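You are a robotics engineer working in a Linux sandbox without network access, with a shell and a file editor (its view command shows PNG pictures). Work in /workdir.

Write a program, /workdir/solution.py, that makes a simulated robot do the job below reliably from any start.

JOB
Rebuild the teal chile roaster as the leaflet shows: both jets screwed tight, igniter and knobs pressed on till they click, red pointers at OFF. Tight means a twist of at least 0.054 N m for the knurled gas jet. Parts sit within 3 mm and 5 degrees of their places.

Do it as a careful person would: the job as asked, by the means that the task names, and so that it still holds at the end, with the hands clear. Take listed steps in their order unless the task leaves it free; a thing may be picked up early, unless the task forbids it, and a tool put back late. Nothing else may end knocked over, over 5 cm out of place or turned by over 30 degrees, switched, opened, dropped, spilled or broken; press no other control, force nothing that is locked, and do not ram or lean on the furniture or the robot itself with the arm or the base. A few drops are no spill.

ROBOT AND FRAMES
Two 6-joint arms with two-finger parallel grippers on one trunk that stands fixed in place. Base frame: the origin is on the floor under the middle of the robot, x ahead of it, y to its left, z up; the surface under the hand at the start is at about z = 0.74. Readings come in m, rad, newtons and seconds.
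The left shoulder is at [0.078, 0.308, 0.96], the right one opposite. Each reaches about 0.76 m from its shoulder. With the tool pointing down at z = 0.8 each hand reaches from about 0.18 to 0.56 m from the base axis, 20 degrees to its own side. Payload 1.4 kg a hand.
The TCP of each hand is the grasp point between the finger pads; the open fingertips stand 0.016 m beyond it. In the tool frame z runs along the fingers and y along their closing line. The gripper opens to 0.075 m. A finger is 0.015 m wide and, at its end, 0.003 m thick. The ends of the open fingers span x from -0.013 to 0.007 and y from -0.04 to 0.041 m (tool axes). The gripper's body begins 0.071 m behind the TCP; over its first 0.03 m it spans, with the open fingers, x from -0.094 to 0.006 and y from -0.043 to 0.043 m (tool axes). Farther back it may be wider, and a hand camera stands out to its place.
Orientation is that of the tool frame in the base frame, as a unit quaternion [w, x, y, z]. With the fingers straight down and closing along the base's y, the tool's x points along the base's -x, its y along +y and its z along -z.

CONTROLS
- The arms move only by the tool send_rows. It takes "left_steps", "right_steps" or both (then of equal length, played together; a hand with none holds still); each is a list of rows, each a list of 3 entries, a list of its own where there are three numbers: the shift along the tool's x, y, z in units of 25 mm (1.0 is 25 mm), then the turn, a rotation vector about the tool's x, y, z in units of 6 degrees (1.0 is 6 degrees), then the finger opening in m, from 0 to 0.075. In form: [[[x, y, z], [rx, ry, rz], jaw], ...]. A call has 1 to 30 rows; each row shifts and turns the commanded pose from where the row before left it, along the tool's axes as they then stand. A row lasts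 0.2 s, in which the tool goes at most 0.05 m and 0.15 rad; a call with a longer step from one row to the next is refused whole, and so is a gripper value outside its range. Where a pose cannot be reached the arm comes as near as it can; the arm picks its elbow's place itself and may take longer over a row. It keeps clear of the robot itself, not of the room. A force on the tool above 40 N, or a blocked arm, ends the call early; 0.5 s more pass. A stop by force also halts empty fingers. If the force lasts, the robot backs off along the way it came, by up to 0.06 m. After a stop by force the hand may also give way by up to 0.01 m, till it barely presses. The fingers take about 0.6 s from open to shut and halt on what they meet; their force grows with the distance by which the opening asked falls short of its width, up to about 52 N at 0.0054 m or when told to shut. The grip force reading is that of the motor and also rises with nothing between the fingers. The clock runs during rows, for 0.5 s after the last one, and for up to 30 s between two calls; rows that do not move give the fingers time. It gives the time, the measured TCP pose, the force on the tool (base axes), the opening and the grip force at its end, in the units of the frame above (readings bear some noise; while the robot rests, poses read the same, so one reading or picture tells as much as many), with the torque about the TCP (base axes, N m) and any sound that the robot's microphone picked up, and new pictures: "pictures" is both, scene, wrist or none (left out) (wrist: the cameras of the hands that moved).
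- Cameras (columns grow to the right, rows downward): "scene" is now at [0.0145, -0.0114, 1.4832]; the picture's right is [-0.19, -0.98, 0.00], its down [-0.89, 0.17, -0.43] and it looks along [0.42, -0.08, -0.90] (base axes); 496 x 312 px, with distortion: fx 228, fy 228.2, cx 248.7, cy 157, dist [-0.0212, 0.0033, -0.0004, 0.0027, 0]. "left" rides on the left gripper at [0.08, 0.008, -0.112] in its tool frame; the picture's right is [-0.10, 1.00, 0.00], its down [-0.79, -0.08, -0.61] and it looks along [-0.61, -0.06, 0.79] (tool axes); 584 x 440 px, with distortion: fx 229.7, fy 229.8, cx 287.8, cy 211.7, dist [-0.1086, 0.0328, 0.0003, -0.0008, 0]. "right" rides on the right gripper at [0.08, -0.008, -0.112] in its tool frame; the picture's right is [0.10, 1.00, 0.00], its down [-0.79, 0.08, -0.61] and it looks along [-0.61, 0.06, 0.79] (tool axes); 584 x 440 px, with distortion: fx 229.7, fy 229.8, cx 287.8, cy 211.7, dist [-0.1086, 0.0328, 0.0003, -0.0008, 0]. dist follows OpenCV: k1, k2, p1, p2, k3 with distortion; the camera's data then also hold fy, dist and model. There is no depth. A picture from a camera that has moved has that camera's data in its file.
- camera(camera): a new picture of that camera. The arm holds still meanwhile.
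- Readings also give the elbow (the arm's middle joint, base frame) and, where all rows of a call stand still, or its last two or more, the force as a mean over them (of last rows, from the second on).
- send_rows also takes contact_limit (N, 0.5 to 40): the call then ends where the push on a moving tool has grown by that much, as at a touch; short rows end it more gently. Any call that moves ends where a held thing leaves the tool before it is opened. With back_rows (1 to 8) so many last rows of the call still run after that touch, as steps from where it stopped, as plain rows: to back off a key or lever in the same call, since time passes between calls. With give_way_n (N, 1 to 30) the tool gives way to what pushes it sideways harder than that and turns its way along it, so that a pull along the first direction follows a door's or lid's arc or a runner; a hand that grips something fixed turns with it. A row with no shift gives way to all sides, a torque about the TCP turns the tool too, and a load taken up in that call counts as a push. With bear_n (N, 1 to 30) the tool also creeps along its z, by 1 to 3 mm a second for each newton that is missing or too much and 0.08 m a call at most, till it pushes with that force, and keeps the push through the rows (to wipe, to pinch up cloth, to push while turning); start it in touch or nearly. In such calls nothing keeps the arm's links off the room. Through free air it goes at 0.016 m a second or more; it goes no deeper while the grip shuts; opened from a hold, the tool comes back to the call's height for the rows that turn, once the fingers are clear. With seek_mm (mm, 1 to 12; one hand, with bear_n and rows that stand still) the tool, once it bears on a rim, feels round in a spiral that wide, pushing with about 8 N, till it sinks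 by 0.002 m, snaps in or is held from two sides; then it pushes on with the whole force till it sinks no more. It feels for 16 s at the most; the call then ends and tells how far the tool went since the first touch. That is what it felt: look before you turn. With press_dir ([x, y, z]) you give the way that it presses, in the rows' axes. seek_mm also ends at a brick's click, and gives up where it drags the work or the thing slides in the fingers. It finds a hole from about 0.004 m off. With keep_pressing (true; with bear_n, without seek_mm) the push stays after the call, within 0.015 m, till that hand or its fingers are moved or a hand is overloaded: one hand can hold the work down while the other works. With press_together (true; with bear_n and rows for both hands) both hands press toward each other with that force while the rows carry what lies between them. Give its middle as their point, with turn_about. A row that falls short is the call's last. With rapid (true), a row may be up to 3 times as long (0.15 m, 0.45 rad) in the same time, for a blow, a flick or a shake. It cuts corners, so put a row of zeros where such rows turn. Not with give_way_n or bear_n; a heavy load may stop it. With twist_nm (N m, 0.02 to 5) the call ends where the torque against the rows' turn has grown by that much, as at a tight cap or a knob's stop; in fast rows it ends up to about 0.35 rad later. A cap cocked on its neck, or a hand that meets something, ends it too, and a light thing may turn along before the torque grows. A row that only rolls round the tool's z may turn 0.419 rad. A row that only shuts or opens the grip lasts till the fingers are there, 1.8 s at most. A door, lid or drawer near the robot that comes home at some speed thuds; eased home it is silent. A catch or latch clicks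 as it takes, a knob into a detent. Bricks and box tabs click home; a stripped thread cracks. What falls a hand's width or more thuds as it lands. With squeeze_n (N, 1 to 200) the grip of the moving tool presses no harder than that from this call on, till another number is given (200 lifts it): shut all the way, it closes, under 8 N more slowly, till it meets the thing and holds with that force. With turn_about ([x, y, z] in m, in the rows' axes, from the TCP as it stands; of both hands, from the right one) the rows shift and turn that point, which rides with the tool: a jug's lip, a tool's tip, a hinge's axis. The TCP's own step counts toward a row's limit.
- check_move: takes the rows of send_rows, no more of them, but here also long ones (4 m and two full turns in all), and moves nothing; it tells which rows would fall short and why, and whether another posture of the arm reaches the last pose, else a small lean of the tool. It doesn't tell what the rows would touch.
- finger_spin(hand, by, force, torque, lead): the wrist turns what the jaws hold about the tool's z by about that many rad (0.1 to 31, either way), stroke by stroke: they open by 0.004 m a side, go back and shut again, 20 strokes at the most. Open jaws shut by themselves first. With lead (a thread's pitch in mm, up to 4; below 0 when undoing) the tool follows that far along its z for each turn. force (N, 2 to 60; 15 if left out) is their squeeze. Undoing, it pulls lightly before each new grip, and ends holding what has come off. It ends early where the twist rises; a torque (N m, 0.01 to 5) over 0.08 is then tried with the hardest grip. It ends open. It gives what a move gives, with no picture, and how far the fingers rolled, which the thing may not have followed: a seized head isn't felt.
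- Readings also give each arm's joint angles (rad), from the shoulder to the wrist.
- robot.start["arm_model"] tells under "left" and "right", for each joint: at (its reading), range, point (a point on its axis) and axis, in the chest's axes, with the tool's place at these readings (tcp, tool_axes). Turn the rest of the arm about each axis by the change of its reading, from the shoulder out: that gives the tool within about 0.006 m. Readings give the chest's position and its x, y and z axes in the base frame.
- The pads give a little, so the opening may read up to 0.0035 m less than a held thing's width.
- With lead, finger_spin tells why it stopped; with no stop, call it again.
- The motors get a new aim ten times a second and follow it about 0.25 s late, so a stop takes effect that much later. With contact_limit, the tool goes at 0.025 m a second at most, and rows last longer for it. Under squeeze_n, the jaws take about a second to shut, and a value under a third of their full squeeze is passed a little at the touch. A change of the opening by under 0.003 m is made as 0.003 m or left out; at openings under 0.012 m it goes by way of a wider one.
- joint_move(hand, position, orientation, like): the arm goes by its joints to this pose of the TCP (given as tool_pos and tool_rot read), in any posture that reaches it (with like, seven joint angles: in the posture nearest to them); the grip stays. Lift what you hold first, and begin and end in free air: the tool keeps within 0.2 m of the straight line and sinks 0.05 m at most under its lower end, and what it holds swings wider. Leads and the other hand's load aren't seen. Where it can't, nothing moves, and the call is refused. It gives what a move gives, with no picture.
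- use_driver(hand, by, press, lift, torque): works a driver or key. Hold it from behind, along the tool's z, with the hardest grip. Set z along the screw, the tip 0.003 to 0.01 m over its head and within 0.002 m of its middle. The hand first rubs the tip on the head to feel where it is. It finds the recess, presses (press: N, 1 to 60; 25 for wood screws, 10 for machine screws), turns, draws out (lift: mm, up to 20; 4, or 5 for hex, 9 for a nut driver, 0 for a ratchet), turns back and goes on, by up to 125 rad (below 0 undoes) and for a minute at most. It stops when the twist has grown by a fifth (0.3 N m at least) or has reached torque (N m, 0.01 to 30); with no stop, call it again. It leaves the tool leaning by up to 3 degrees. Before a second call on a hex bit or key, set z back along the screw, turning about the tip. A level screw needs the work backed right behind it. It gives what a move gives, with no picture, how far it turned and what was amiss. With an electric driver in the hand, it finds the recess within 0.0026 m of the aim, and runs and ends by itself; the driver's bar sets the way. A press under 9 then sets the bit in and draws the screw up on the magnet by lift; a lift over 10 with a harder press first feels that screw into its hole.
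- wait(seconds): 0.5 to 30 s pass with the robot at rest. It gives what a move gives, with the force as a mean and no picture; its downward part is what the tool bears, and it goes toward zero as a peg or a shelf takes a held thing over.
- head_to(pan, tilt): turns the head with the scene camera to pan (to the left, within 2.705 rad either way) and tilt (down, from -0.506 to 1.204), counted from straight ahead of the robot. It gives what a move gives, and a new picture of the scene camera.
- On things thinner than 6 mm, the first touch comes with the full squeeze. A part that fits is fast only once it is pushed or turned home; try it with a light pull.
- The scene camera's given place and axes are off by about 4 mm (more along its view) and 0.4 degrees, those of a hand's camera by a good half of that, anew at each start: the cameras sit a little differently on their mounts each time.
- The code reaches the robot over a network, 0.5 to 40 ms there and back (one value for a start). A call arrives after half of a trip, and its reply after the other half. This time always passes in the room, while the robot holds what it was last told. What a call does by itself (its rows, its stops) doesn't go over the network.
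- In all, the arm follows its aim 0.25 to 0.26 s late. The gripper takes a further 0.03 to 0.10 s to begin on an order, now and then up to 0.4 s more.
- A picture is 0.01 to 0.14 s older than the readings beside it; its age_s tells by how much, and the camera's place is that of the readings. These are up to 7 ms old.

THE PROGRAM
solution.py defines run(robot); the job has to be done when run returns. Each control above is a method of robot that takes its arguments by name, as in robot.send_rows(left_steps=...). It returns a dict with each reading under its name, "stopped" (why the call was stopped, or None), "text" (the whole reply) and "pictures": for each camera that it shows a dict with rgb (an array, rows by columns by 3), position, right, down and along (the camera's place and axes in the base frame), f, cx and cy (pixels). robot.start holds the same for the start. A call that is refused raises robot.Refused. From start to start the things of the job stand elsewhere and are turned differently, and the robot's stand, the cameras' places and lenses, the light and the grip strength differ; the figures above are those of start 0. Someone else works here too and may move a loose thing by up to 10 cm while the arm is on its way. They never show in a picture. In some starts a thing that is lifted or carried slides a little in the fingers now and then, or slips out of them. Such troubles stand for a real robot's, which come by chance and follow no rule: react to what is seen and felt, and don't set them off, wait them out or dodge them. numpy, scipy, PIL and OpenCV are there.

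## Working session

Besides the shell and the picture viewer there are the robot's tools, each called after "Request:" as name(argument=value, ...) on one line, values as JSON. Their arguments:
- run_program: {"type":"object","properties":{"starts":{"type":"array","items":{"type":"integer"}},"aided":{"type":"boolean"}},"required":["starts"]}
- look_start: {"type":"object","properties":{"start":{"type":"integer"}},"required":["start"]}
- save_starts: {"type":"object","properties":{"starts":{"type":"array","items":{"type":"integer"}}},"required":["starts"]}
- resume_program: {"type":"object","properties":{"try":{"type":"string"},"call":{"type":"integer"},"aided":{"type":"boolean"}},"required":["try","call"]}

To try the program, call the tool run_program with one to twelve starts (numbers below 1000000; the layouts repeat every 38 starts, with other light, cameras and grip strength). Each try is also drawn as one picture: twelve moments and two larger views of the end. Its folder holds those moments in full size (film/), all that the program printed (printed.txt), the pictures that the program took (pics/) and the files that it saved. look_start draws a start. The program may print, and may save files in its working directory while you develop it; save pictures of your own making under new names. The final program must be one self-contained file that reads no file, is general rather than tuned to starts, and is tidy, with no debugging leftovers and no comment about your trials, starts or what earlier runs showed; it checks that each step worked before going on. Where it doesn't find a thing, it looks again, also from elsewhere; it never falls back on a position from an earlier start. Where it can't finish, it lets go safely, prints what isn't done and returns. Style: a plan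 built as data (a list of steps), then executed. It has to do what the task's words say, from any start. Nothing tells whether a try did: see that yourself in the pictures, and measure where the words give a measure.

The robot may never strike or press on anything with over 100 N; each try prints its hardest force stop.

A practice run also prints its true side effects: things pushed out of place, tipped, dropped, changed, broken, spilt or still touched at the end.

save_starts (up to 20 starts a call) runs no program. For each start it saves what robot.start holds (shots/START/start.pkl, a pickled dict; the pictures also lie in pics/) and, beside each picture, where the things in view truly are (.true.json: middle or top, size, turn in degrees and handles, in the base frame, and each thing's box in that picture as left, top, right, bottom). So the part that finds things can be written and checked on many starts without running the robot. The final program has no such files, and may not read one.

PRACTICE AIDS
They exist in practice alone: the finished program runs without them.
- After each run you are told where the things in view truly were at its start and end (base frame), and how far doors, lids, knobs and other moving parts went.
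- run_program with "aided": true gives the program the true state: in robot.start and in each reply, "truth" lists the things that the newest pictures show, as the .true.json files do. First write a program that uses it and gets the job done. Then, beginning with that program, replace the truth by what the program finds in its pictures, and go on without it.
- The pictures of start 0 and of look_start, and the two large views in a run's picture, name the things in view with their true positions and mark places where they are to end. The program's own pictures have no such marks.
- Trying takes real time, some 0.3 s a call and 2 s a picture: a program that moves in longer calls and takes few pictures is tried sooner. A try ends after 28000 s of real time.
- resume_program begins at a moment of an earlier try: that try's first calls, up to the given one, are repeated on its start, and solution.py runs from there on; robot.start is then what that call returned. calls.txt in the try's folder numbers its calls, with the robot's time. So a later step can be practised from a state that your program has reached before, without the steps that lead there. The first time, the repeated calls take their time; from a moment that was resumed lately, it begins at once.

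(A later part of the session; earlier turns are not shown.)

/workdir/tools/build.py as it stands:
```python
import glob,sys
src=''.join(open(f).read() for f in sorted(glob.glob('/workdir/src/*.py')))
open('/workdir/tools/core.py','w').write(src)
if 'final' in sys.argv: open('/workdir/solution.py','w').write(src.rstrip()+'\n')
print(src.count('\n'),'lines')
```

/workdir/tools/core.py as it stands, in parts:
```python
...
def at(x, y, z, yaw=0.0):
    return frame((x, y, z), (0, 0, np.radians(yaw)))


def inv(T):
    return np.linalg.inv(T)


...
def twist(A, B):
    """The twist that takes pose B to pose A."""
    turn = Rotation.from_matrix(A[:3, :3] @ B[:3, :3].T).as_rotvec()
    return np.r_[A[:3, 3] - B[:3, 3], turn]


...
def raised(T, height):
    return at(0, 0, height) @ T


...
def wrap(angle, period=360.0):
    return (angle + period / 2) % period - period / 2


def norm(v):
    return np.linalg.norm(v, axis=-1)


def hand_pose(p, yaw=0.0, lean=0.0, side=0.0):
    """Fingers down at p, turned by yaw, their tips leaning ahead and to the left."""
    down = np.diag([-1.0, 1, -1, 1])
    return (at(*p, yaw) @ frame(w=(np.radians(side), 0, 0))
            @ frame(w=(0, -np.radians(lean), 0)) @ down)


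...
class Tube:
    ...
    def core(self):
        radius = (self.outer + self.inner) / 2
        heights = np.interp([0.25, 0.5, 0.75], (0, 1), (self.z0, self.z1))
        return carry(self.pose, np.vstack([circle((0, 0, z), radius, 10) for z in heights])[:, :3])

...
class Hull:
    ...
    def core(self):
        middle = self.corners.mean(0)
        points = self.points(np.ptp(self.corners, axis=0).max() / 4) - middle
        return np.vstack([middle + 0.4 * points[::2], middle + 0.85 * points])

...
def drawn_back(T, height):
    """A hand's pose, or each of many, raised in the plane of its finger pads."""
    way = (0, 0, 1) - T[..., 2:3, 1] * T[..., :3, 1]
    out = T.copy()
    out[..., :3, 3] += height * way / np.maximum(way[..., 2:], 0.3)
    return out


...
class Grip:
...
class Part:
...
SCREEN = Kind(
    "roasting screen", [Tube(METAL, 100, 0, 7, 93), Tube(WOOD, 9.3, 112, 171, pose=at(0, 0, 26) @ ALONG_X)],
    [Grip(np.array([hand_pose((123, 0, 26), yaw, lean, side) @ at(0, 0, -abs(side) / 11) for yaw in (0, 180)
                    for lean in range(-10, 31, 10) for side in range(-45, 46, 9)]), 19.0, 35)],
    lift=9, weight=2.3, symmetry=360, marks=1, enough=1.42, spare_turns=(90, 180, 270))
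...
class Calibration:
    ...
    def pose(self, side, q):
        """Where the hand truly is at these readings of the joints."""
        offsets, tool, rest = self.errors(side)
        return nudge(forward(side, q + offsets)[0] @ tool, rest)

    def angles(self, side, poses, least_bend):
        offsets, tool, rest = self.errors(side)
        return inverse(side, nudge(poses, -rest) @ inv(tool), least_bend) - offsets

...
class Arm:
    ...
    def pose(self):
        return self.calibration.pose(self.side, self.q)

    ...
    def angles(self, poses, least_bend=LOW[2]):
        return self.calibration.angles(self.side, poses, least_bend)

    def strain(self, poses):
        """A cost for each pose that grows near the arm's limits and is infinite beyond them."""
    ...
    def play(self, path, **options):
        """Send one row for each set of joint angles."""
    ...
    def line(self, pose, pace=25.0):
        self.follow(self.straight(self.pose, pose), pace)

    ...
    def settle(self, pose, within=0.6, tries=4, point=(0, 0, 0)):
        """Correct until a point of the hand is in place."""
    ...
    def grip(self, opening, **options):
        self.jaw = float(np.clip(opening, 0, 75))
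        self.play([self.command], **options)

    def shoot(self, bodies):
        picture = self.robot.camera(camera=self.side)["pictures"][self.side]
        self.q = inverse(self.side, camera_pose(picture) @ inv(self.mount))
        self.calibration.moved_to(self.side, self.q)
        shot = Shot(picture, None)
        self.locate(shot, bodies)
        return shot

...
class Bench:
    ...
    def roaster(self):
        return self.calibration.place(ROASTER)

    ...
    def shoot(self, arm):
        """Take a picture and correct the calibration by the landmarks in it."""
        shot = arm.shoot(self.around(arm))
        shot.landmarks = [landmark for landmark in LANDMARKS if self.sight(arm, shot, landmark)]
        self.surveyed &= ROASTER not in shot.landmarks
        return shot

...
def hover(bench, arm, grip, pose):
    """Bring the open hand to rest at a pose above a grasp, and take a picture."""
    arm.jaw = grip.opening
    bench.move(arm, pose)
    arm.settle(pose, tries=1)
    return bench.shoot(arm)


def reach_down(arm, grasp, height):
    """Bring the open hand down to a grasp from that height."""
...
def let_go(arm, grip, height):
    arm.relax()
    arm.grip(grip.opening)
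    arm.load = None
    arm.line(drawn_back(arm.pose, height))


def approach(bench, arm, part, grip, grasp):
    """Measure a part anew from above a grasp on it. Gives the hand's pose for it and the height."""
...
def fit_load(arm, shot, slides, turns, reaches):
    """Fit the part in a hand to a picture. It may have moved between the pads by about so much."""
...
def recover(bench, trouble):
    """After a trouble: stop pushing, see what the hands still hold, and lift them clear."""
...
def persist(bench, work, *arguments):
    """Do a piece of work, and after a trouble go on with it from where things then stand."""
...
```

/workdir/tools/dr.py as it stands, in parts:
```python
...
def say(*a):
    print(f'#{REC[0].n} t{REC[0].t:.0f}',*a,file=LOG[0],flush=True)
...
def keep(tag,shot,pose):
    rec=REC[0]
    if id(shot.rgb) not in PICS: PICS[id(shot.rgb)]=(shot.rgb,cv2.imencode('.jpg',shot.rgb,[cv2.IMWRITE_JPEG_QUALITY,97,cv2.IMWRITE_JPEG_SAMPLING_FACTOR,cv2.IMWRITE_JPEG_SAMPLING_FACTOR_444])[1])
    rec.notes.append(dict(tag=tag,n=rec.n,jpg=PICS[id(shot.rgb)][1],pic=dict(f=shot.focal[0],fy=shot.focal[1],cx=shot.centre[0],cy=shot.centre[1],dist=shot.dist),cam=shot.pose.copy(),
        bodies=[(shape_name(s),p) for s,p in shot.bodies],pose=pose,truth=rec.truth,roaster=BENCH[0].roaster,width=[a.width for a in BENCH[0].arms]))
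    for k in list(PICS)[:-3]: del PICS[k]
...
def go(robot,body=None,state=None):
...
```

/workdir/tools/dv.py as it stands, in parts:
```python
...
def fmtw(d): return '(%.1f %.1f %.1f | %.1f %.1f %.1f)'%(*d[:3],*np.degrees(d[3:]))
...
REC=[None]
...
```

```bash
cd /workdir; cat src/84*
```

```text
# --------------------------------------------------------- moving the parts

# Where to try around a seat, in units of its play, along and across the camera's view.
HOPS = [(0, 0), (1.2, 0), (-1.2, 0), (0.6, 1), (-0.6, -1), (0.6, -1), (-0.6, 1),
        (0, 0), (2.4, 0), (-2.4, 0), (1.8, 1), (-1.8, -1), (1.8, -1), (-1.8, 1), (0, 2), (0, -2)]


def clear_height(grip, grasp, top):
    """By how much the fingers have to rise from a grasp to be clear of what they straddle."""
    return top + 9 - carry(grasp, hand_points(grip.opening)[0])[:, 2].min()


def top_of(kind, pose):
    return carry(pose, kind.surface)[:, 2].max()


def hover(bench, arm, grip, pose):
    """Bring the open hand to rest at a pose above a grasp, and take a picture."""
    arm.jaw = grip.opening
    bench.move(arm, pose)
    arm.settle(pose, tries=1)
    return bench.shoot(arm)


def reach_down(arm, grasp, height):
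    """Bring the open hand down to a grasp from that height."""
    if norm((drawn_back(grasp, height) - arm.pose)[:2, 3]) > 2:
        arm.settle(drawn_back(grasp, height), 1.5, 2, PADS[:3, 3])
    arm.line(grasp)
    arm.settle(grasp, 0.8, 3, PADS[:3, 3])
    note("reached", twist(arm.pose, grasp))
    if arm.pose[2, 3] > grasp[2, 3] + 4:
        arm.failures.append(grasp)
        raise Trouble("something is in the fingers' way")


def close_on(arm, grip, grasp, height):
    """Go down to a grasp and take hold. Gives the pose of the still open hand."""
    reach_down(arm, grasp, height)
    reached = arm.pose
    arm.grip(0, squeeze_n=grip.squeeze)
    note("gripped", arm.width, grip.width, twist(arm.pose, grasp))
    if not grip.fits(arm.width):
        arm.failures.append(grasp)
        raise Trouble("the fingers did not close on the part")
    return reached


def let_go(arm, grip, height):
    arm.relax()
    arm.grip(grip.opening)
    arm.load = None
    arm.line(drawn_back(arm.pose, height))


def approach(bench, arm, part, grip, grasp):
    """Measure a part anew from above a grasp on it. Gives the hand's pose for it and the height."""
    planned = part.pose @ grasp
    height = clear_height(grip, planned, top_of(part.kind, part.pose))
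    pose = bench.remeasure(arm, hover(bench, arm, grip, drawn_back(planned, height)), part).pose @ grasp
    moved = twist(pose, planned)
    if part not in bench.loose or norm(moved[:3]) > 12 or norm(moved[3:]) > 0.25:
        raise Trouble(f"the {part.kind.name} is not where it was")
    return pose, height


def pick(bench, route):
    arm, part, grip = route.arm, route.part, route.grip
    grasp, height = approach(bench, arm, part, grip, route.grasp)
    bench.forget(part)
    reached = close_on(arm, grip, grasp, height)
    # The fingers square the part up between them, but not along their faces.
    offset = twist(inv(reached @ PADS) @ grasp @ PADS, np.eye(4)) * (1, 0, 1, 0, 1, 0)
    arm.load, arm.hold, arm.weight = part, grip, part.kind.weight
    arm.held = PADS @ nudge(np.eye(4), offset) @ inv(route.grasp @ PADS)
    arm.line(raised(arm.pose, part.kind.lift + 10))


def rake(bench, part):
    """Roll a lying part out into the open, with one fingertip behind it and the other ahead."""
    cost, arm, start, pull = plan_rake(bench, part)
    note("rake", cost, start, pull)
    if cost > 2 * HOPELESS:
        bench.forget(part)
        raise Trouble(f"no finger gets behind the {part.kind.name}")
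    start, height = approach(bench, arm, part, RAKE, inv(part.pose) @ start)
    reach_down(arm, start, height)
    arm.line(pull @ start, 4)
    arm.settle(pull @ start, tries=1)
    part.pose = pull @ part.pose
    arm.line(raised(arm.pose, height + 10))
    bench.remeasure(arm, bench.shoot(arm), part)


def fetch(bench, step):
    """Take up the part for a step that is easiest to bring to its seat, or first set it free."""
    route = min((Route(bench, part, step) for part in bench.search(step.kind)),
                key=lambda route: route.cost)
    note("route", route.cost, route.arm.side, route.part.pose, route.part.pose @ route.grasp)
    if route.cost > CRAMPED and tilt_of(route.part.pose) > 80 and step.kind in (JET, IGNITER):
        rake(bench, route.part)
    elif route.cost < HOPELESS:
        pick(bench, route)
    else:
        bench.forget(route.part)
        raise Trouble(f"the {step.kind.name} lies where no hand can take it")


def fit_load(arm, shot, slides, turns, reaches):
    """Fit the part in a hand to a picture. It may have moved between the pads by about so much."""
    def fit(held, start=None):
        lever = np.eye(6)
        lever[:3, 3:] = np.cross(np.eye(3), (held - PADS)[:3, 3]).T
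        lever = np.kron(np.eye(2), arm.pose[:3, :3]) @ lever * np.r_[slides, np.radians(turns)]
        return fit_edges(shot, kind, arm.pose @ held, lever @ lever.T, reaches, start)

    kind, before = arm.load.kind, arm.held
    best = best_nearby(lambda start: fit(before, start), arm.pose @ before)
    if best.score < 0.55 and kind in (SUPPORT, SCREEN):
        swung = max((fit(pivoted(before, angle)) for angle in range(-48, 49, 6)), key=lambda fit: fit.score)
        best = swung if swung.score > best.score + 0.1 else best
    note("load " + kind.name, shot, kind, best, twist(inv(arm.pose) @ best.pose, arm.held))
    if best.score > 0.4:
        arm.held = inv(arm.pose) @ best.pose
    if norm(twist(arm.held, before)[3:]) > 0.2:
        raise Trouble(f"the {kind.name} has turned in the fingers")


def watch_load(bench, arm, distance, *fitting):
    """Fit an arm's load to a picture that the other hand takes from the side, if it can."""
    watcher, load = bench.other(arm), arm.pose @ arm.held
    face = load[:3, 1] if arm.load.kind is SUPPORT else np.array([0, 1, 0])
    face = face * np.sign(face @ (0.3, np.sign(SHOULDER[arm.side][1]), 0))
    with suppress(Unseen):
        shot = bench.look(watcher, load[:3, 3], distance, face + (0.2, 0, -0.9))
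        bench.park(watcher)
        if shot.landmarks:
            fit_load(arm, shot, *fitting)


def measure_load(bench, arm):
    """Fit the part in the hand. Its own camera sees a support edge on, and little of the screen."""
    shot, kind = bench.shoot(arm), arm.load.kind
    if not arm.hold.fits(arm.width):
        raise Trouble(f"the {kind.name} is no longer in the hand")
    if kind is SUPPORT:
        watch_load(bench, arm, 240, (3, 0.1, 3), (0.1, 3, 0.1), (6, 4, 3, 2, 2))
    else:
        fit_load(arm, shot, (2, 0.7, 1.2), (1.5, 3, 2), (9, 6, 4, 3, 2, 2))
    if kind is SCREEN and (arm.pose @ arm.held - arm.pose)[1, 3] * np.sign(SHOULDER[arm.side][1]) < -50:
        watch_load(bench, arm, 270, (3, 3, 3), (3, 3, 2), (12, 9, 6, 4, 3, 2, 2))
    return shot


def take_aim(bench, arm, pose, aside):
    """Bring the load to a pose, measuring it so far to the side of there. Gives a picture from there."""
    spot = min((pose @ at(0, y, 0) for y in (aside, -aside)), key=arm.strain)
    if arm.load.kind is SCREEN:
        # It may swing down on the way, so it is looked at while that still does no harm.
        bench.move(arm, raised(spot, 80))
        arm.play([arm.command])
        measure_load(bench, arm)
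        arm.line(spot)
    else:
        bench.move(arm, spot)
    arm.settle(spot, tries=1)
    shot = measure_load(bench, arm)
    if aside:
        arm.settle(pose, tries=1)
        return bench.shoot(arm)
    return shot


def lower(arm, pose):
    """Shake the load down while it sinks, and lean on it a little. Gives the height where it stays."""
    def height():
        return (arm.pose @ arm.held - pose @ arm.held)[2, 3]

    for push, low in ((0, 2), (2.5, 0)):
        before = np.inf
        while low < height() < before - 1.5:
            before = height()
            arm.shake(arm.aim(raised(pose, max(0, before - 5)), (0, 0, -push)), 0.6)
        arm.weight = 0.0
    return height()


def put(bench, arm, station):
    """Set the load down at a pose in the roaster's frame. If it rests too high, try around there."""
    def hand(height=0.0, shift=(0, 0)):
        return at(*shift, height) @ bench.roaster @ station @ inv(arm.held)

    part, kind, depths = arm.load, arm.load.kind, []
    on_roaster = station[2, 3] > -20
    for hop in HOPS:
        if hop == (0, 0):
            shot = take_aim(bench, arm, hand(kind.lift + 8), kind.aside * on_roaster)
        if on_roaster and ROASTER not in shot.landmarks and not bench.surveyed:
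            raise Unseen("the roaster is not where it was")
        ahead = (hand() @ arm.held - shot.pose)[:2, 3]
        shift = kind.play * np.array([ahead, ahead[::-1] * (-1, 1)]).T @ hop / norm(ahead)
        arm.settle(hand(kind.lift, shift), 0.5, 4, arm.held[:3, 3])
        note("poised", bench, arm, station, shift)
        if kind is SCREEN:
            arm.settle(hand(), 0.5, 4, arm.held[:3, 3])    # nothing guides it, so it is steered all the way
            note("lowered", bench, arm, station, 0.0)
            break
        depths.append(lower(arm, hand(0, shift)))
        note("lowered", bench, arm, station, depths[-1])
        if not on_roaster or depths[-1] < max(0.55 * kind.rim, max(depths) - 0.7 * kind.rim):
            break
        arm.weight = kind.weight
        arm.line(hand(kind.lift + 6, shift))
    else:
        arm.failures.append(hand())
        raise Trouble(f"the {kind.name} does not go into its seat")
    part.pose = arm.pose @ arm.held
    let_go(arm, arm.hold, clear_height(arm.hold, arm.pose, top_of(kind, part.pose)))
    bench.loose.append(part)
    return part


def confirm(bench, arm, step, part):
    """Look whether a part sits on its seat, and book it so."""
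    pose = bench.inspect(arm, step.kind, inv(bench.roaster) @ part.pose)
    if pose is None:
        bench.forget(part)
        raise Trouble(f"the {step.kind.name} is not on its seat")
    off, turn = (pose - step.seat)[:3, 3], wrap(yaw_of(inv(step.seat) @ pose), step.kind.symmetry)
    note("confirm", off, tilt_of(pose), turn)
    part.pose = bench.roaster @ pose
    # At first the part is asked to sit well inside the 3 mm, since this measure has its own error.
    if (norm(off[:2]) > min(3.0, 2.2 + 0.25 * bench.rejected.count(step)) or tilt_of(pose) > step.kind.lean
            or abs(off[2]) > max(3, 0.4 * step.kind.rim) or (abs(turn) > 4.2 and step.kind.symmetry != ROUND)):
        bench.rejected.append(step)
        raise Trouble(f"the {step.kind.name} does not sit right")
    bench.loose.remove(part)
    bench.fitted.append(step)


def deliver(bench, step):
    """Bring the part in the hand to its seat, or to where a hand can take it better."""
    arm = bench.carrier
    route = Route(bench, arm.load, step)
    note("station", route.cost, route.final, route.station)
    station = route.station if route.cost < 2 * HOPELESS else arm.load.pose
    part = put(bench, arm, inv(bench.roaster) @ station)
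    if route.final and station is route.station:
        confirm(bench, arm, step, part)
    else:
        part.pose = bench.rest(part.kind, part.pose)[0]


# ----------------------------------------------------- fastening the parts

SWING = 109.0    # degrees that the wrist rolls to either side


def take_seated(bench, arm, grip, grasp, top):
    """Take hold of something on the roaster, by a grasp and below a top in the roaster's frame."""
    height = clear_height(grip, grasp, top)
    shot = hover(bench, arm, grip, raised(bench.roaster @ grasp, height))
    if ROASTER not in shot.landmarks and not bench.surveyed:
        raise Unseen("the roaster is not where it was")
    close_on(arm, grip, bench.roaster @ grasp, height)
    return height


def screw(bench, step):
    """Screw a jet down in strokes of the wrist, until it holds against three fresh grips running."""
    def grasp(yaw):
        point = carry(bench.roaster @ step.seat, (0, 0, max(0.5, 3 - turned / 360)))
        return pinch(point, arm.heading(point) + yaw)

    def roll(start, angle):
        """Turn clockwise. Gives the twist in N m, as the motor and the joint's lag tell it."""
        arm.play([arm.aim(grasp(yaw)) for yaw in np.linspace(start, start - angle, angle // 8 + 2)[1:]])
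        lag = (arm.command - arm.bias - arm.q)[5]
        return (arm.reply[arm.side + "_torque"][2] + lag * STIFFNESS[5] / 1000) / 2

    def regrip(yaw):
        """Open, roll back if the wrist is near its limit, and close again."""
        arm.relax()
        arm.grip(grip.opening)
        if yaw < 31 - SWING:
            arm.follow([arm.aim(grasp(back)) for back in np.linspace(yaw, SWING, 20)], 46)
            yaw = SWING
        arm.settle(grasp(yaw), 1.2, 2)
        arm.grip(0, squeeze_n=grip.squeeze)
        if not grip.fits(arm.width):
            raise Trouble("the fingers did not close on the jet")
        return yaw

    grip, turned, holds, last_hold = Grip(None, 13.7, 23, 30), 0, 0, 0
    arm = bench.nearer_arm(carry(bench.roaster, step.seat[:3, 3]))
    take_seated(bench, arm, grip, inv(bench.roaster) @ grasp(-20), top_of(JET, step.seat))
    arm.grip(grip.opening)
    idle, yaw = np.mean([roll(start, 20) for start in (-20, -40, -60)]), -80
    while holds < 3:
        if turned > 1700:
            raise Trouble("the jet does not get tight")
        if yaw < 31 - SWING or (holds and last_hold == turned):
            yaw = regrip(yaw)
        angle = 31 if 45 < turned < 1000 and not holds else 8
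        effort = roll(yaw, angle) - idle
        yaw, turned = yaw - angle, turned + angle
        if effort > 0.1:
            holds, last_hold = holds + 1, turned
        elif turned > last_hold + 32:
            holds = 0
        note("screw", turned, effort, idle, arm.width, twist(arm.pose, grasp(yaw)))
    let_go(arm, grip, 25)


def press(bench, step):
    """Push a part home, harder and harder until it clicks."""
    grip, relief = step.kind.grips[-1], bench.relief(without=step)
    grasps = (step.seat @ step.kind.turns[:, None] @ grip.poses).reshape(-1, 4, 4)
    costs = np.array([hand_costs(arm, bench.roaster @ grasps, grip.opening, relief) for arm in bench.arms])
    side, best = np.unravel_index(costs.argmin(), costs.shape)
    arm = bench.arms[side]
    note("press", costs.min(), arm.side, bench.roaster @ grasps[best])
    height = take_seated(bench, arm, grip, grasps[best], top_of(step.kind, step.seat))
    pose, clicks = arm.pose, arm.clicks
    for force in range(8, 37, 4):
        arm.follow([arm.aim(pose, (0, 0, -force))], 15)
        arm.play([arm.command] * 2)
        note("push", force, twist(arm.pose, pose), arm.clicks - clicks)
        if arm.clicks > clicks:
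            return let_go(arm, grip, height)
    raise Trouble(f"the {step.kind.name} does not click")


# ------------------------------------------------------ sliding the roaster

STRETCH = 12.0    # by so much the arm gives before the roaster follows


def drag(arm, shift):
    """Pull what the hand holds along the table, building up the force that it takes."""
    goal, force = frame(shift) @ arm.pose, 9.0
    for _ in range(14):
        left = (goal - arm.pose)[:3, 3] * (1, 1, 0)
        if left @ shift < 8 * norm(shift):
            break
        way = left / norm(left)
        pose = frame(-way * max(0, norm(left) - 20)) @ goal
        with suppress(Blocked):
            arm.follow([arm.aim(pose, way * force + (0, 0, 6))], 15)
        force = np.clip(force + 0.15 * (pose - arm.pose)[:3, 3] @ way, 0, 17)
    note("drag", arm.pose, twist(arm.pose, goal), force, arm.width)


def towing_grasp(bench, arm):
    """A grasp on a fitting on the roaster's middle line, within reach and with room for the pull."""
    sign = -np.sign(SHOULDER[arm.side][1])
    point, yaw, grip = min([((*SOCKET, 1.0), 45 * sign, Grip(None, 18.8, 33)),
                            ((42.6, 0, 0.5), wrap(yaw_of(bench.roaster), 180) + 90 * sign, Grip(None, 4.8, 19))],
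                           key=lambda hold: abs(carry(bench.roaster, hold[0])[0] - 480))
    grasps = pinches(carry(bench.roaster, point), [yaw], range(0, 50, 3))
    cost = arm.strain(grasps) + arm.strain(raised(grasps, 20)) + 0.5 * tilt_of(grasps)
    if cost.min() == np.inf:
        raise Trouble("the roaster is out of reach")
    return grip, inv(bench.roaster) @ grasps[cost.argmin()]


def bring_roaster(bench):
    """Slide the roaster straight in, to where upright hands can work on it."""
    arm = bench.nearer_arm(bench.roaster[:3, 3])
    lane = carry(bench.roaster, (-32, 0, 0))[1]
    goal = 345 if abs(yaw_of(bench.roaster)) < 90 else 320
    for _ in range(6):
        if bench.roaster[0, 3] < goal + 18:
            return
        grip, grasp = towing_grasp(bench, arm)
        take_seated(bench, arm, grip, grasp, 9)
        start = arm.pose
        try:
            drag(arm, np.array([max(-100, goal - bench.roaster[0, 3]) - STRETCH,
                                np.clip(lane - start[1, 3], -10, 10), 0]))
            arm.relax()
        finally:
            bench.calibration.put(ROASTER, frame((arm.pose - start)[:3, 3]) @ bench.roaster, 6, 3)
        let_go(arm, grip, 35)
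        if ROASTER not in bench.shoot(arm).landmarks:
            bench.survey_roaster(arm)
    raise Trouble("the roaster does not come within reach")
```

```bash
cd /workdir; cat src/90* src/95*; cat solution.py
```

```text
# ---------------------------------------------------------------- the plan

@dataclass(eq=False)
class Step:
    name: str
    kind: Kind
    seat: np.ndarray
    fasten: object = None


def slot(angle):
    return at(0, 0, 0, angle) @ at(101.65, 0, 1, 180)


PLAN = [
    Step("screw in the left gas jet", JET, at(*STUDS[0], 3), screw),
    Step("screw in the right gas jet", JET, at(*STUDS[1], 3), screw),
    Step("press in the igniter", IGNITER, at(*SOCKET, 2), press),
    Step("set the burner body over the jets", BURNER, at(0, 0, 0)),
    Step("set on the large flame ring", LARGE_RING, at(0, 0, 24)),
    Step("set on the large flame cover", LARGE_COVER, at(0, 0, 32)),
    Step("set on the small flame ring", SMALL_RING, at(0, 0, 36)),
    Step("set on the small flame cover", SMALL_COVER, at(0, 0, 44)),
    Step("put in the back left pan support", SUPPORT, slot(45)),
    Step("put in the back right pan support", SUPPORT, slot(315)),
    Step("put in the front left pan support", SUPPORT, slot(135)),
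    Step("put in the front right pan support", SUPPORT, slot(225)),
    Step("press on the left knob", KNOB, at(*STEMS[0], 3), press),
    Step("press on the right knob", KNOB, at(*STEMS[1], 3), press),
    Step("lay the screen on the supports", SCREEN, at(0, 0, 70.5, -90)),
]


# ---------------------------------------------------------- doing the plan

PATIENCE = 10    # troubles that one piece of work may meet


def get_bearings(bench):
    bench.find_landmarks()
    for arm in bench.arms:
        bench.place_lens(arm)
        bench.survey_roaster(arm)


def seat_part(bench, step):
    for _ in range(12):
        (deliver if bench.carrier else fetch)(bench, step)
        if step in bench.fitted:
            return
    raise Trouble(f"the {step.kind.name} does not get nearer to its seat")


def recover(bench, trouble):
    """After a trouble: stop pushing, see what the hands still hold, and lift them clear."""
    for arm in bench.arms:
        arm.bias = np.zeros(6)
        if arm.pose[2, 3] > 930 and not arm.load:
            continue
        arm.relax()
        if arm.load and not arm.hold.fits(arm.width):
            bench.last_place[arm.load.kind], arm.load = np.r_[arm.pose[:2, 3], TABLE + 30], None
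        arm.weight = arm.load.kind.weight if arm.load else 0.0
        if not arm.load and arm.jaw == 0:
            arm.grip(arm.width + 12)
        arm.line((raised if arm.load else drawn_back)(arm.pose, 30))
    if isinstance(trouble, Unseen):
        bench.survey_roaster(bench.carrier or bench.nearer_arm(bench.roaster[:3, 3]))


def persist(bench, work, *arguments):
    """Do a piece of work, and after a trouble go on with it from where things then stand."""
    trouble = None
    for _ in range(PATIENCE):
        try:
            if trouble:
                recover(bench, trouble)
            return work(bench, *arguments)
        except (Trouble, bench.robot.Refused) as error:
            note("TROUBLE", str(error))
            trouble = error
    raise Trouble(str(trouble))


def stand_back(bench):
    """Put back what a hand still holds, and take both hands out of the way."""
    if bench.carrier:
        put(bench, bench.carrier, inv(bench.roaster) @ bench.carrier.load.pose)
    for arm in bench.arms:
        bench.park(arm)


def run(robot):
    bench, todo = Bench(robot), list(PLAN)
    try:
        for work in (get_bearings, bring_roaster, Bench.survey_parts):
            persist(bench, work)
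        for step in PLAN:
            persist(bench, seat_part, step)
            if step.fasten:
                persist(bench, step.fasten, step)
            todo.remove(step)
    except Trouble as trouble:
        print(f"Stopped, because {trouble}. Not done:", *(step.name for step in todo), sep="\n- ")
    try:
        persist(bench, stand_back)
    except Trouble as trouble:
        print(f"The hands are not out of the way, because {trouble}.")
import sys; sys.path.insert(0,'/workdir/tools')
from dr import *
TR=[(123,0,0,0,180),(130,0,0,0,180),(136,7,0,0,180),(123,-7,0,0,180),(130,0,27,0,180),(130,0,45,0,180),(130,0,0,30,180),(130,0,0,-30,180),(135,0,0,55,180),
    (123,0,0,0,0),(118,0,0,0,0),(118,7,0,0,0),(118,0,0,30,0),(118,0,0,-30,0),(123,0,0,0,180)]
def body(b):
    core.persist(b,get_bearings)
    arm=b.arms[1]; grip=SCREEN.grips[0]
    def tr(): return [t for t in REC[0].truth if t['name']=='roasting screen'][0]
    def true_pose(y):
        t=tr(); return at(1000*t['centre'][0],1000*t['centre'][1],740,y+wrap(t['yaw']-y,180))@at(-36,0,0)
    b.robot.head_to(pan=-0.2,tilt=0.95)
    P=true_pose(-90)
    def take(G):
        hover(b,arm,grip,drawn_back(G,30)); arm.line(G); arm.settle(G,0.8,2); arm.grip(0,squeeze_n=200); arm.weight=2.3; arm.held=inv(G)@P
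    g=hand_pose((130,0,26),180,0,0)
    g=min([hand_pose((130,0,26),180,0,s)@at(0,0,-3) for s in (36,-36)],key=lambda g:arm.strain(P@g))
    take(P@g); arm.line(raised(P@g,190)); Q=at(300,-130,740,-60)
    arm.line(raised(Q@g,190)); arm.line(Q@g,15); arm.settle(Q@g,1,2); let_go(arm,grip,40)
    for x,d,side,lean,yaw in TR:
        b.robot.head_to(pan=-0.2,tilt=1.1); P=true_pose(-60)
        G=min([P@hand_pose((x,0,26),yaw,lean,s)@at(0,0,d-abs(s)/11) for s in (side,-side)],key=arm.strain)
        if arm.strain(G)==np.inf: say('TRIAL',(x,d,side,lean,yaw),'unreachable',arm.angles(G)); continue
        try:
            take(G); w=arm.width; f=arm.reply['right_grip_force']; arm.line(raised(G,90)); out=[]
            for sq in (200,42,34,27,21,16,12):
                arm.play([arm.command]*6,squeeze_n=sq); b.robot.camera(camera='scene'); out.append(tr()['tilt'])
                if out[-1]>9: break
            say('TRIAL',(x,d,side,lean,yaw),'w%.1f F%.0f'%(w,f),out)
            arm.line(G,15); arm.settle(G,1,1); let_go(arm,grip,40)
        except Trouble as e: say('TRIAL',e); core.recover(b,e)
def run(robot): go(robot,body)
```

```bash
cd /workdir; cat > solution.py <<'EOF'
import sys; sys.path.insert(0,'/workdir/tools')
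from dr import *
# axis at tool (x,z), lean
TR=[(10.7,5,0),(10.7,5,35),(12.7,5,35),(14.2,5,35),(8.7,5,35),(10.7,10,35),(1.5,20,0),(1.5,22,0),(1.5,18,0),(1.5,20,35),(1.5,22,35),(8,19,35),(-10.4,14.3,35),(-12,15.7,35)]
def body(b):
    core.persist(b,get_bearings)
    arm=b.arms[1]; grip=SCREEN.grips[0]
    def tr(): return [t for t in REC[0].truth if t['name']=='roasting screen'][0]
    def true_pose(y):
        t=tr(); return at(1000*t['centre'][0],1000*t['centre'][1],740,y+wrap(t['yaw']-y,180))@at(-36,0,0)
    b.robot.head_to(pan=-0.2,tilt=0.95)
    P=true_pose(-90)
    def take(G):
        hover(b,arm,grip,drawn_back(G,30)); arm.line(G); arm.settle(G,0.8,2); arm.grip(0,squeeze_n=200); arm.weight=2.3; arm.held=inv(G)@P
    g=min([hand_pose((130,0,26),180,0,s)@at(0,0,-3) for s in (36,-36)],key=lambda g:arm.strain(P@g))
    take(P@g); arm.line(raised(P@g,190)); Q=at(330,-130,740,-80)
    if norm(b.roaster[:2,3]-Q[:2,3])<290: Q=at(300,-300,740,-90)
    arm.line(raised(Q@g,190)); arm.line(Q@g,15); arm.settle(Q@g,1,2); let_go(arm,grip,40)
    for ax,az,lean in TR:
        b.robot.head_to(pan=-0.4,tilt=1.1); P=true_pose(-80)
        g=hand_pose((142,0,26),90,lean)@at(-ax,0,-az); grip=Grip(g[None],60,75)
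        part=Part(SCREEN,P); b.loose[:]=[part]
        if arm.strain(P@g)==np.inf: say('TRIAL',(ax,az,lean),'unreachable',arm.angles(P@g)); continue
        try:
            G,h=approach(b,arm,part,grip,g); b.loose.clear()
            reach_down(arm,G,h); e=twist(arm.pose,G); arm.grip(0,squeeze_n=200)
            w=arm.width; f=arm.reply['right_grip_force']; arm.load,arm.hold,arm.weight,arm.held=part,grip,2.3,inv(g)
            bench_shot=b.shoot(arm); keep('closed',bench_shot,arm.pose@arm.held)
            arm.line(raised(G,90)); out=[]
            arm.settle(raised(G,90),tries=1)
            shot=b.shoot(arm)
            try: fit_load(arm,shot,(2,0.7,2),(1.5,3,2),(9,6,4,3,2,2))
            except Trouble as e2: say(e2)
            for sq in (200,27,16,10):
                arm.play([arm.command]*6,squeeze_n=sq); b.robot.camera(camera='scene'); out.append(tr()['tilt'])
                if out[-1]>9: break
            say('TRIAL',(ax,az,lean),'w%.1f F%.0f'%(w,f),out,fmtw(e))
            arm.line(G,15); arm.settle(G,1,1); let_go(arm,grip,40)
        except Trouble as e: say('TRIAL',e); core.recover(b,e)
def run(robot): go(robot,body)
EOF
python tools/build.py; cat tools/lg.py; cat tools/nv.py
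```

```text
2126 lines
import sys,glob,re
# lg.py run [start] [level] [from] [to]
run=int(sys.argv[1]); start=sys.argv[2] if len(sys.argv)>2 else '*'; level=int(sys.argv[3]) if len(sys.argv)>3 else 0
lo=int(sys.argv[4]) if len(sys.argv)>4 else 0; hi=int(sys.argv[5]) if len(sys.argv)>5 else 10**9
for f in sorted(glob.glob(f'/workdir/runs/{run:03d}_start{start}/log.txt')):
    print('#####',f.split('/')[-2]); L=open(f).read().split('\n'); row=''
    for i,l in enumerate(L):
        m=re.match(r'#(\d+) t(\d+) +(.*)',l)
        if not m:
            if l: print(l[:200])
            continue
        n,t,x=int(m[1]),m[2],m[3]
        if not lo<=n<=hi: continue
        if level>=1:
            if level==1 and (re.match(r'sight (stand|board)|stock|push|reached|station .* True',x) or (x.startswith('sight') and float(re.search(r's(\d\.\d+)',x)[1])>=0.5) or (x.startswith('screw') and 'screw' in L[i+1] and 'screw' in L[min(i+2,len(L)-1)] and 'screw' in L[min(i+3,len(L)-1)])): continue
            if level==1: x=re.sub(r'^((?:load|inspect|again) [a-z ]+?) \([^)]*\)',r'\1',x)
            print(f'#{n}',re.sub(r'  +',' ',x)[:190]); continue
        w=x.split()
        if x.startswith('====='):
            if w[1] in('screw','press'): row+=' '+w[1].upper(); continue
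            if row: print(row)
            row=f'#{n} t{t} '+(' '.join(w[-7:-4]) if w[1]=='seat_part' else w[1])+':'
        elif x.startswith('TROUBLE'): row+=f' !!#{n}[{x[8:70]}]'
        elif x.startswith('route'): row+=' %s%.0f'%(w[2][0].upper(),float(w[1]))
        elif x.startswith('station') and w[2]=='False': row+=' via'
        elif x.startswith('lowered'): row+=' d'+re.search(r'\) (\S+)',x)[1][:-1]
        elif x.startswith(('load','inspect')): row+=' '+x[0]+re.search(r' s\d?(\.\d+)',x)[1]
        elif x.startswith('verdict'): row+=(' T' if w[1]==w[2] else ' WRONG-'+w[1])+re.sub(r'\[ +','[',re.sub(r'  +',' ',x[x.index('['):]))
        elif x.startswith('confirm'): row+=' '+re.sub(r'\[ +','[',re.sub(r'  +',' ',x[8:]))
        elif x.startswith('screw') and not 'screw' in L[i+1].split()[2:3]: row+=' %.0f/%s'%(float(w[1]),w[2])
        elif x.startswith('push') and w[-1]=='1': row+=' '+w[1]+'N'
        elif 'out of reach' in x and x.startswith('**'):
            if 'OOR' not in row[-12:]: row+=f' #{n}OOR'
        elif 'arm was blocked' in x and x.startswith('**'): row+=f' #{n}BLK'
        elif x.startswith('**') and 'heard: snap' not in x or x.startswith('REFUSED'): row+=f' #{n}<{x[3:70]}>'
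        elif x.startswith('end'): row+=f' END t{t} '+x[4:]
    if row: print(row)
"""nv.py run start out n1,n2.. [tagprefix] [half] : crops of fits"""
import sys; sys.path.insert(0,'/workdir/tools')
from dr import *
def model_of(tag): return next((m for m in (*KINDS,*LANDMARKS) if tag.endswith(m.name)),None)
def view(items,out,half=45,scale=5,cols=4,plain=False):
    ims=[];lab=[]
    for n in items:
        m=model_of(n['tag']); s=reshot(n); c=carry(n['pose'],middle(m)) if isinstance(m,Kind) else n['pose'][:3,3]
        if plain: ims.append(crop(big(s,scale),s,c,half,scale)[...,::-1]); lab.append('')
        ims.append(crop(wire(s,m.shape,n['pose'],scale,step=1.5),s,c,half,scale)[...,::-1]); lab.append(f"#{n['n']} {n['tag']}")
    cv2.imwrite('/workdir/v/'+out,mont(ims,cols,1,lab))
def pickn(run,start,calls,pre=('inspect','load','again')):
    return [n for n in notes(run,start) if n['n'] in calls and n['tag'].startswith(pre)]
if __name__=='__main__':
    a=sys.argv; half=int(a[5]) if len(a)>5 else 45
    view(pickn(int(a[1]),'start'+a[2],list(map(int,a[3].split(','))),tuple(a[4].split(',')) if len(a)>4 else ('inspect','load','again')),'a.png',half,max(1,round(200/half)),plain=len(a)>6)
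```

Request:
run_program(starts=[12,27,0], aided=true)

```text
start 12: the program ran to its end; ended at 168 s after 103 calls; force stops 0; side effects: none; picture: runs/048_start12/film.png
truly, at the start (base frame, m): chile roaster middle [0.573, -0.05, 0.779], turned -90.0 degrees; burner body middle [0.714, 0.18, 0.767], turned -4.0 degrees; large flame ring middle [0.647, 0.317, 0.753], turned -90.0 degrees; large flame cover middle [0.498, 0.315, 0.752], turned -90.0 degrees; small flame ring middle [0.53, 0.133, 0.753], turned -90.0 degrees; small flame cover middle [0.53, 0.205, 0.753], turned -90.0 degrees; pan support middle [0.464, -0.335, 0.784], turned -180.0 degrees; pan support middle [0.464, -0.375, 0.784], turned -180.0 degrees; pan support middle [0.464, -0.415, 0.784], turned -180.0 degrees; pan support middle [0.464, -0.455, 0.784], turned -180.0 degrees; roasting screen middle [0.623, -0.334, 0.758], turned -90.0 degrees; knurled gas jet middle [0.422, -0.235, 0.77], turned -90.0 degrees; knurled gas jet middle [0.468, -0.235, 0.77], turned -90.0 degrees; spark igniter middle [0.497, -0.293, 0.746], turned 75.0 degrees; gas knob middle [0.4, 0.128, 0.758], turned 127.0 degrees; gas knob middle [0.445, 0.209, 0.76], turned -125.0 degrees
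truly, at the end (base frame, m): chile roaster middle [0.573, -0.05, 0.779], turned -90.0 degrees; burner body middle [0.714, 0.18, 0.767], turned -4.0 degrees; large flame ring middle [0.647, 0.317, 0.753], turned -90.0 degrees; large flame cover middle [0.498, 0.315, 0.752], turned -90.0 degrees; small flame ring middle [0.53, 0.133, 0.753], turned -90.0 degrees; small flame cover middle [0.53, 0.205, 0.753], turned -90.0 degrees; pan support middle [0.464, -0.335, 0.784], turned 180.0 degrees; pan support middle [0.464, -0.375, 0.784], turned 180.0 degrees; pan support middle [0.464, -0.415, 0.784], turned 180.0 degrees; pan support middle [0.464, -0.455, 0.784], turned 180.0 degrees; roasting screen middle [0.333, -0.36, 0.771], turned -89.0 degrees; knurled gas jet middle [0.422, -0.235, 0.77], turned -90.0 degrees; knurled gas jet middle [0.468, -0.235, 0.77], turned -90.0 degrees; spark igniter middle [0.497, -0.293, 0.746], turned 75.0 degrees; gas knob middle [0.4, 0.128, 0.758], turned 127.0 degrees; gas knob middle [0.445, 0.209, 0.76], turned -125.0 degrees

start 27: the program ran to its end; ended at 221 s after 142 calls; force stops 0; side effects: none; picture: runs/048_start27/film.png
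truly, at the start (base frame, m): chile roaster middle [0.541, 0.047, 0.779], turned -96.0 degrees; burner body middle [0.647, 0.271, 0.767], turned -90.0 degrees; large flame ring middle [0.647, 0.417, 0.753], turned -90.0 degrees; large flame cover middle [0.498, 0.415, 0.752], turned -90.0 degrees; small flame cover middle [0.53, 0.305, 0.753], turned -90.0 degrees; pan support middle [0.464, -0.235, 0.784], turned -180.0 degrees; pan support middle [0.464, -0.275, 0.784], turned -180.0 degrees; pan support middle [0.464, -0.315, 0.784], turned -180.0 degrees; pan support middle [0.464, -0.355, 0.784], turned -180.0 degrees; roasting screen middle [0.622, -0.25, 0.758], turned -90.0 degrees; knurled gas jet middle [0.422, -0.135, 0.77], turned -90.0 degrees; knurled gas jet middle [0.468, -0.135, 0.77], turned -90.0 degrees; spark igniter middle [0.504, -0.165, 0.746], turned -133.0 degrees; gas knob middle [0.445, 0.237, 0.76], turned -65.0 degrees; gas knob middle [0.445, 0.309, 0.76], turned -125.0 degrees; parts stand middle [0.445, -0.245, 0.751], turned -90.0 degrees
truly, at the end (base frame, m): chile roaster middle [0.541, 0.046, 0.779], turned -96.0 degrees; burner body middle [0.647, 0.271, 0.767], turned -90.0 degrees; large flame ring middle [0.647, 0.417, 0.753], turned -90.0 degrees; large flame cover middle [0.498, 0.415, 0.752], turned -90.0 degrees; small flame ring middle [0.53, 0.233, 0.753], turned -90.0 degrees; small flame cover middle [0.53, 0.305, 0.753], turned -90.0 degrees; pan support middle [0.464, -0.236, 0.784], turned -180.0 degrees; pan support middle [0.464, -0.276, 0.784], turned -180.0 degrees; pan support middle [0.465, -0.356, 0.784], turned -180.0 degrees; roasting screen middle [0.297, -0.132, 0.758], turned -79.0 degrees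; knurled gas jet middle [0.422, -0.136, 0.77], turned -90.0 degrees; knurled gas jet middle [0.468, -0.136, 0.77], turned -90.0 degrees; spark igniter middle [0.504, -0.165, 0.746], turned -133.0 degrees; gas knob middle [0.445, 0.237, 0.76], turned -65.0 degrees; gas knob middle [0.445, 0.309, 0.76], turned -125.0 degrees; parts stand middle [0.445, -0.246, 0.751], turned -90.0 degrees

start 0: the program ran to its end; ended at 450 s after 313 calls; force stops 0; side effects: none; picture: runs/048_start0/film.png
truly, at the start (base frame, m): chile roaster middle [0.59, -0.053, 0.779], turned -91.0 degrees; burner body middle [0.678, 0.186, 0.767], turned 2.0 degrees; large flame ring middle [0.697, 0.317, 0.753], turned -90.0 degrees; large flame cover middle [0.548, 0.315, 0.752], turned -90.0 degrees; small flame ring middle [0.569, 0.148, 0.753], turned -84.0 degrees; small flame cover middle [0.402, 0.229, 0.747], turned 67.0 degrees; pan support middle [0.514, -0.335, 0.784], turned -180.0 degrees; pan support middle [0.514, -0.375, 0.784], turned -180.0 degrees; pan support middle [0.514, -0.415, 0.784], turned -180.0 degrees; pan support middle [0.514, -0.455, 0.784], turned -180.0 degrees; roasting screen middle [0.67, -0.362, 0.758], turned -88.0 degrees; knurled gas jet middle [0.472, -0.235, 0.77], turned -90.0 degrees; knurled gas jet middle [0.518, -0.235, 0.77], turned -90.0 degrees; spark igniter middle [0.495, -0.285, 0.769], turned -90.0 degrees; gas knob middle [0.45, 0.147, 0.758], turned 2.0 degrees; gas knob middle [0.479, 0.203, 0.76], turned -170.0 degrees
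truly, at the end (base frame, m): chile roaster middle [0.59, -0.053, 0.779], turned -91.0 degrees; burner body middle [0.678, 0.186, 0.767], turned 2.0 degrees; large flame ring middle [0.697, 0.317, 0.753], turned -90.0 degrees; large flame cover middle [0.548, 0.315, 0.752], turned -90.0 degrees; small flame ring middle [0.569, 0.148, 0.753], turned -84.0 degrees; small flame cover middle [0.402, 0.229, 0.747], turned 67.0 degrees; pan support middle [0.514, -0.335, 0.784], turned -180.0 degrees; pan support middle [0.514, -0.375, 0.784], turned -180.0 degrees; pan support middle [0.514, -0.415, 0.784], turned -180.0 degrees; pan support middle [0.514, -0.455, 0.784], turned -180.0 degrees; roasting screen middle [0.335, -0.123, 0.758], turned -87.0 degrees; knurled gas jet middle [0.472, -0.235, 0.77], turned -90.0 degrees; knurled gas jet middle [0.518, -0.235, 0.77], turned -90.0 degrees; spark igniter middle [0.495, -0.285, 0.769], turned -90.0 degrees; gas knob middle [0.45, 0.147, 0.758], turned 2.0 degrees; gas knob middle [0.479, 0.203, 0.76], turned -170.0 degrees
```

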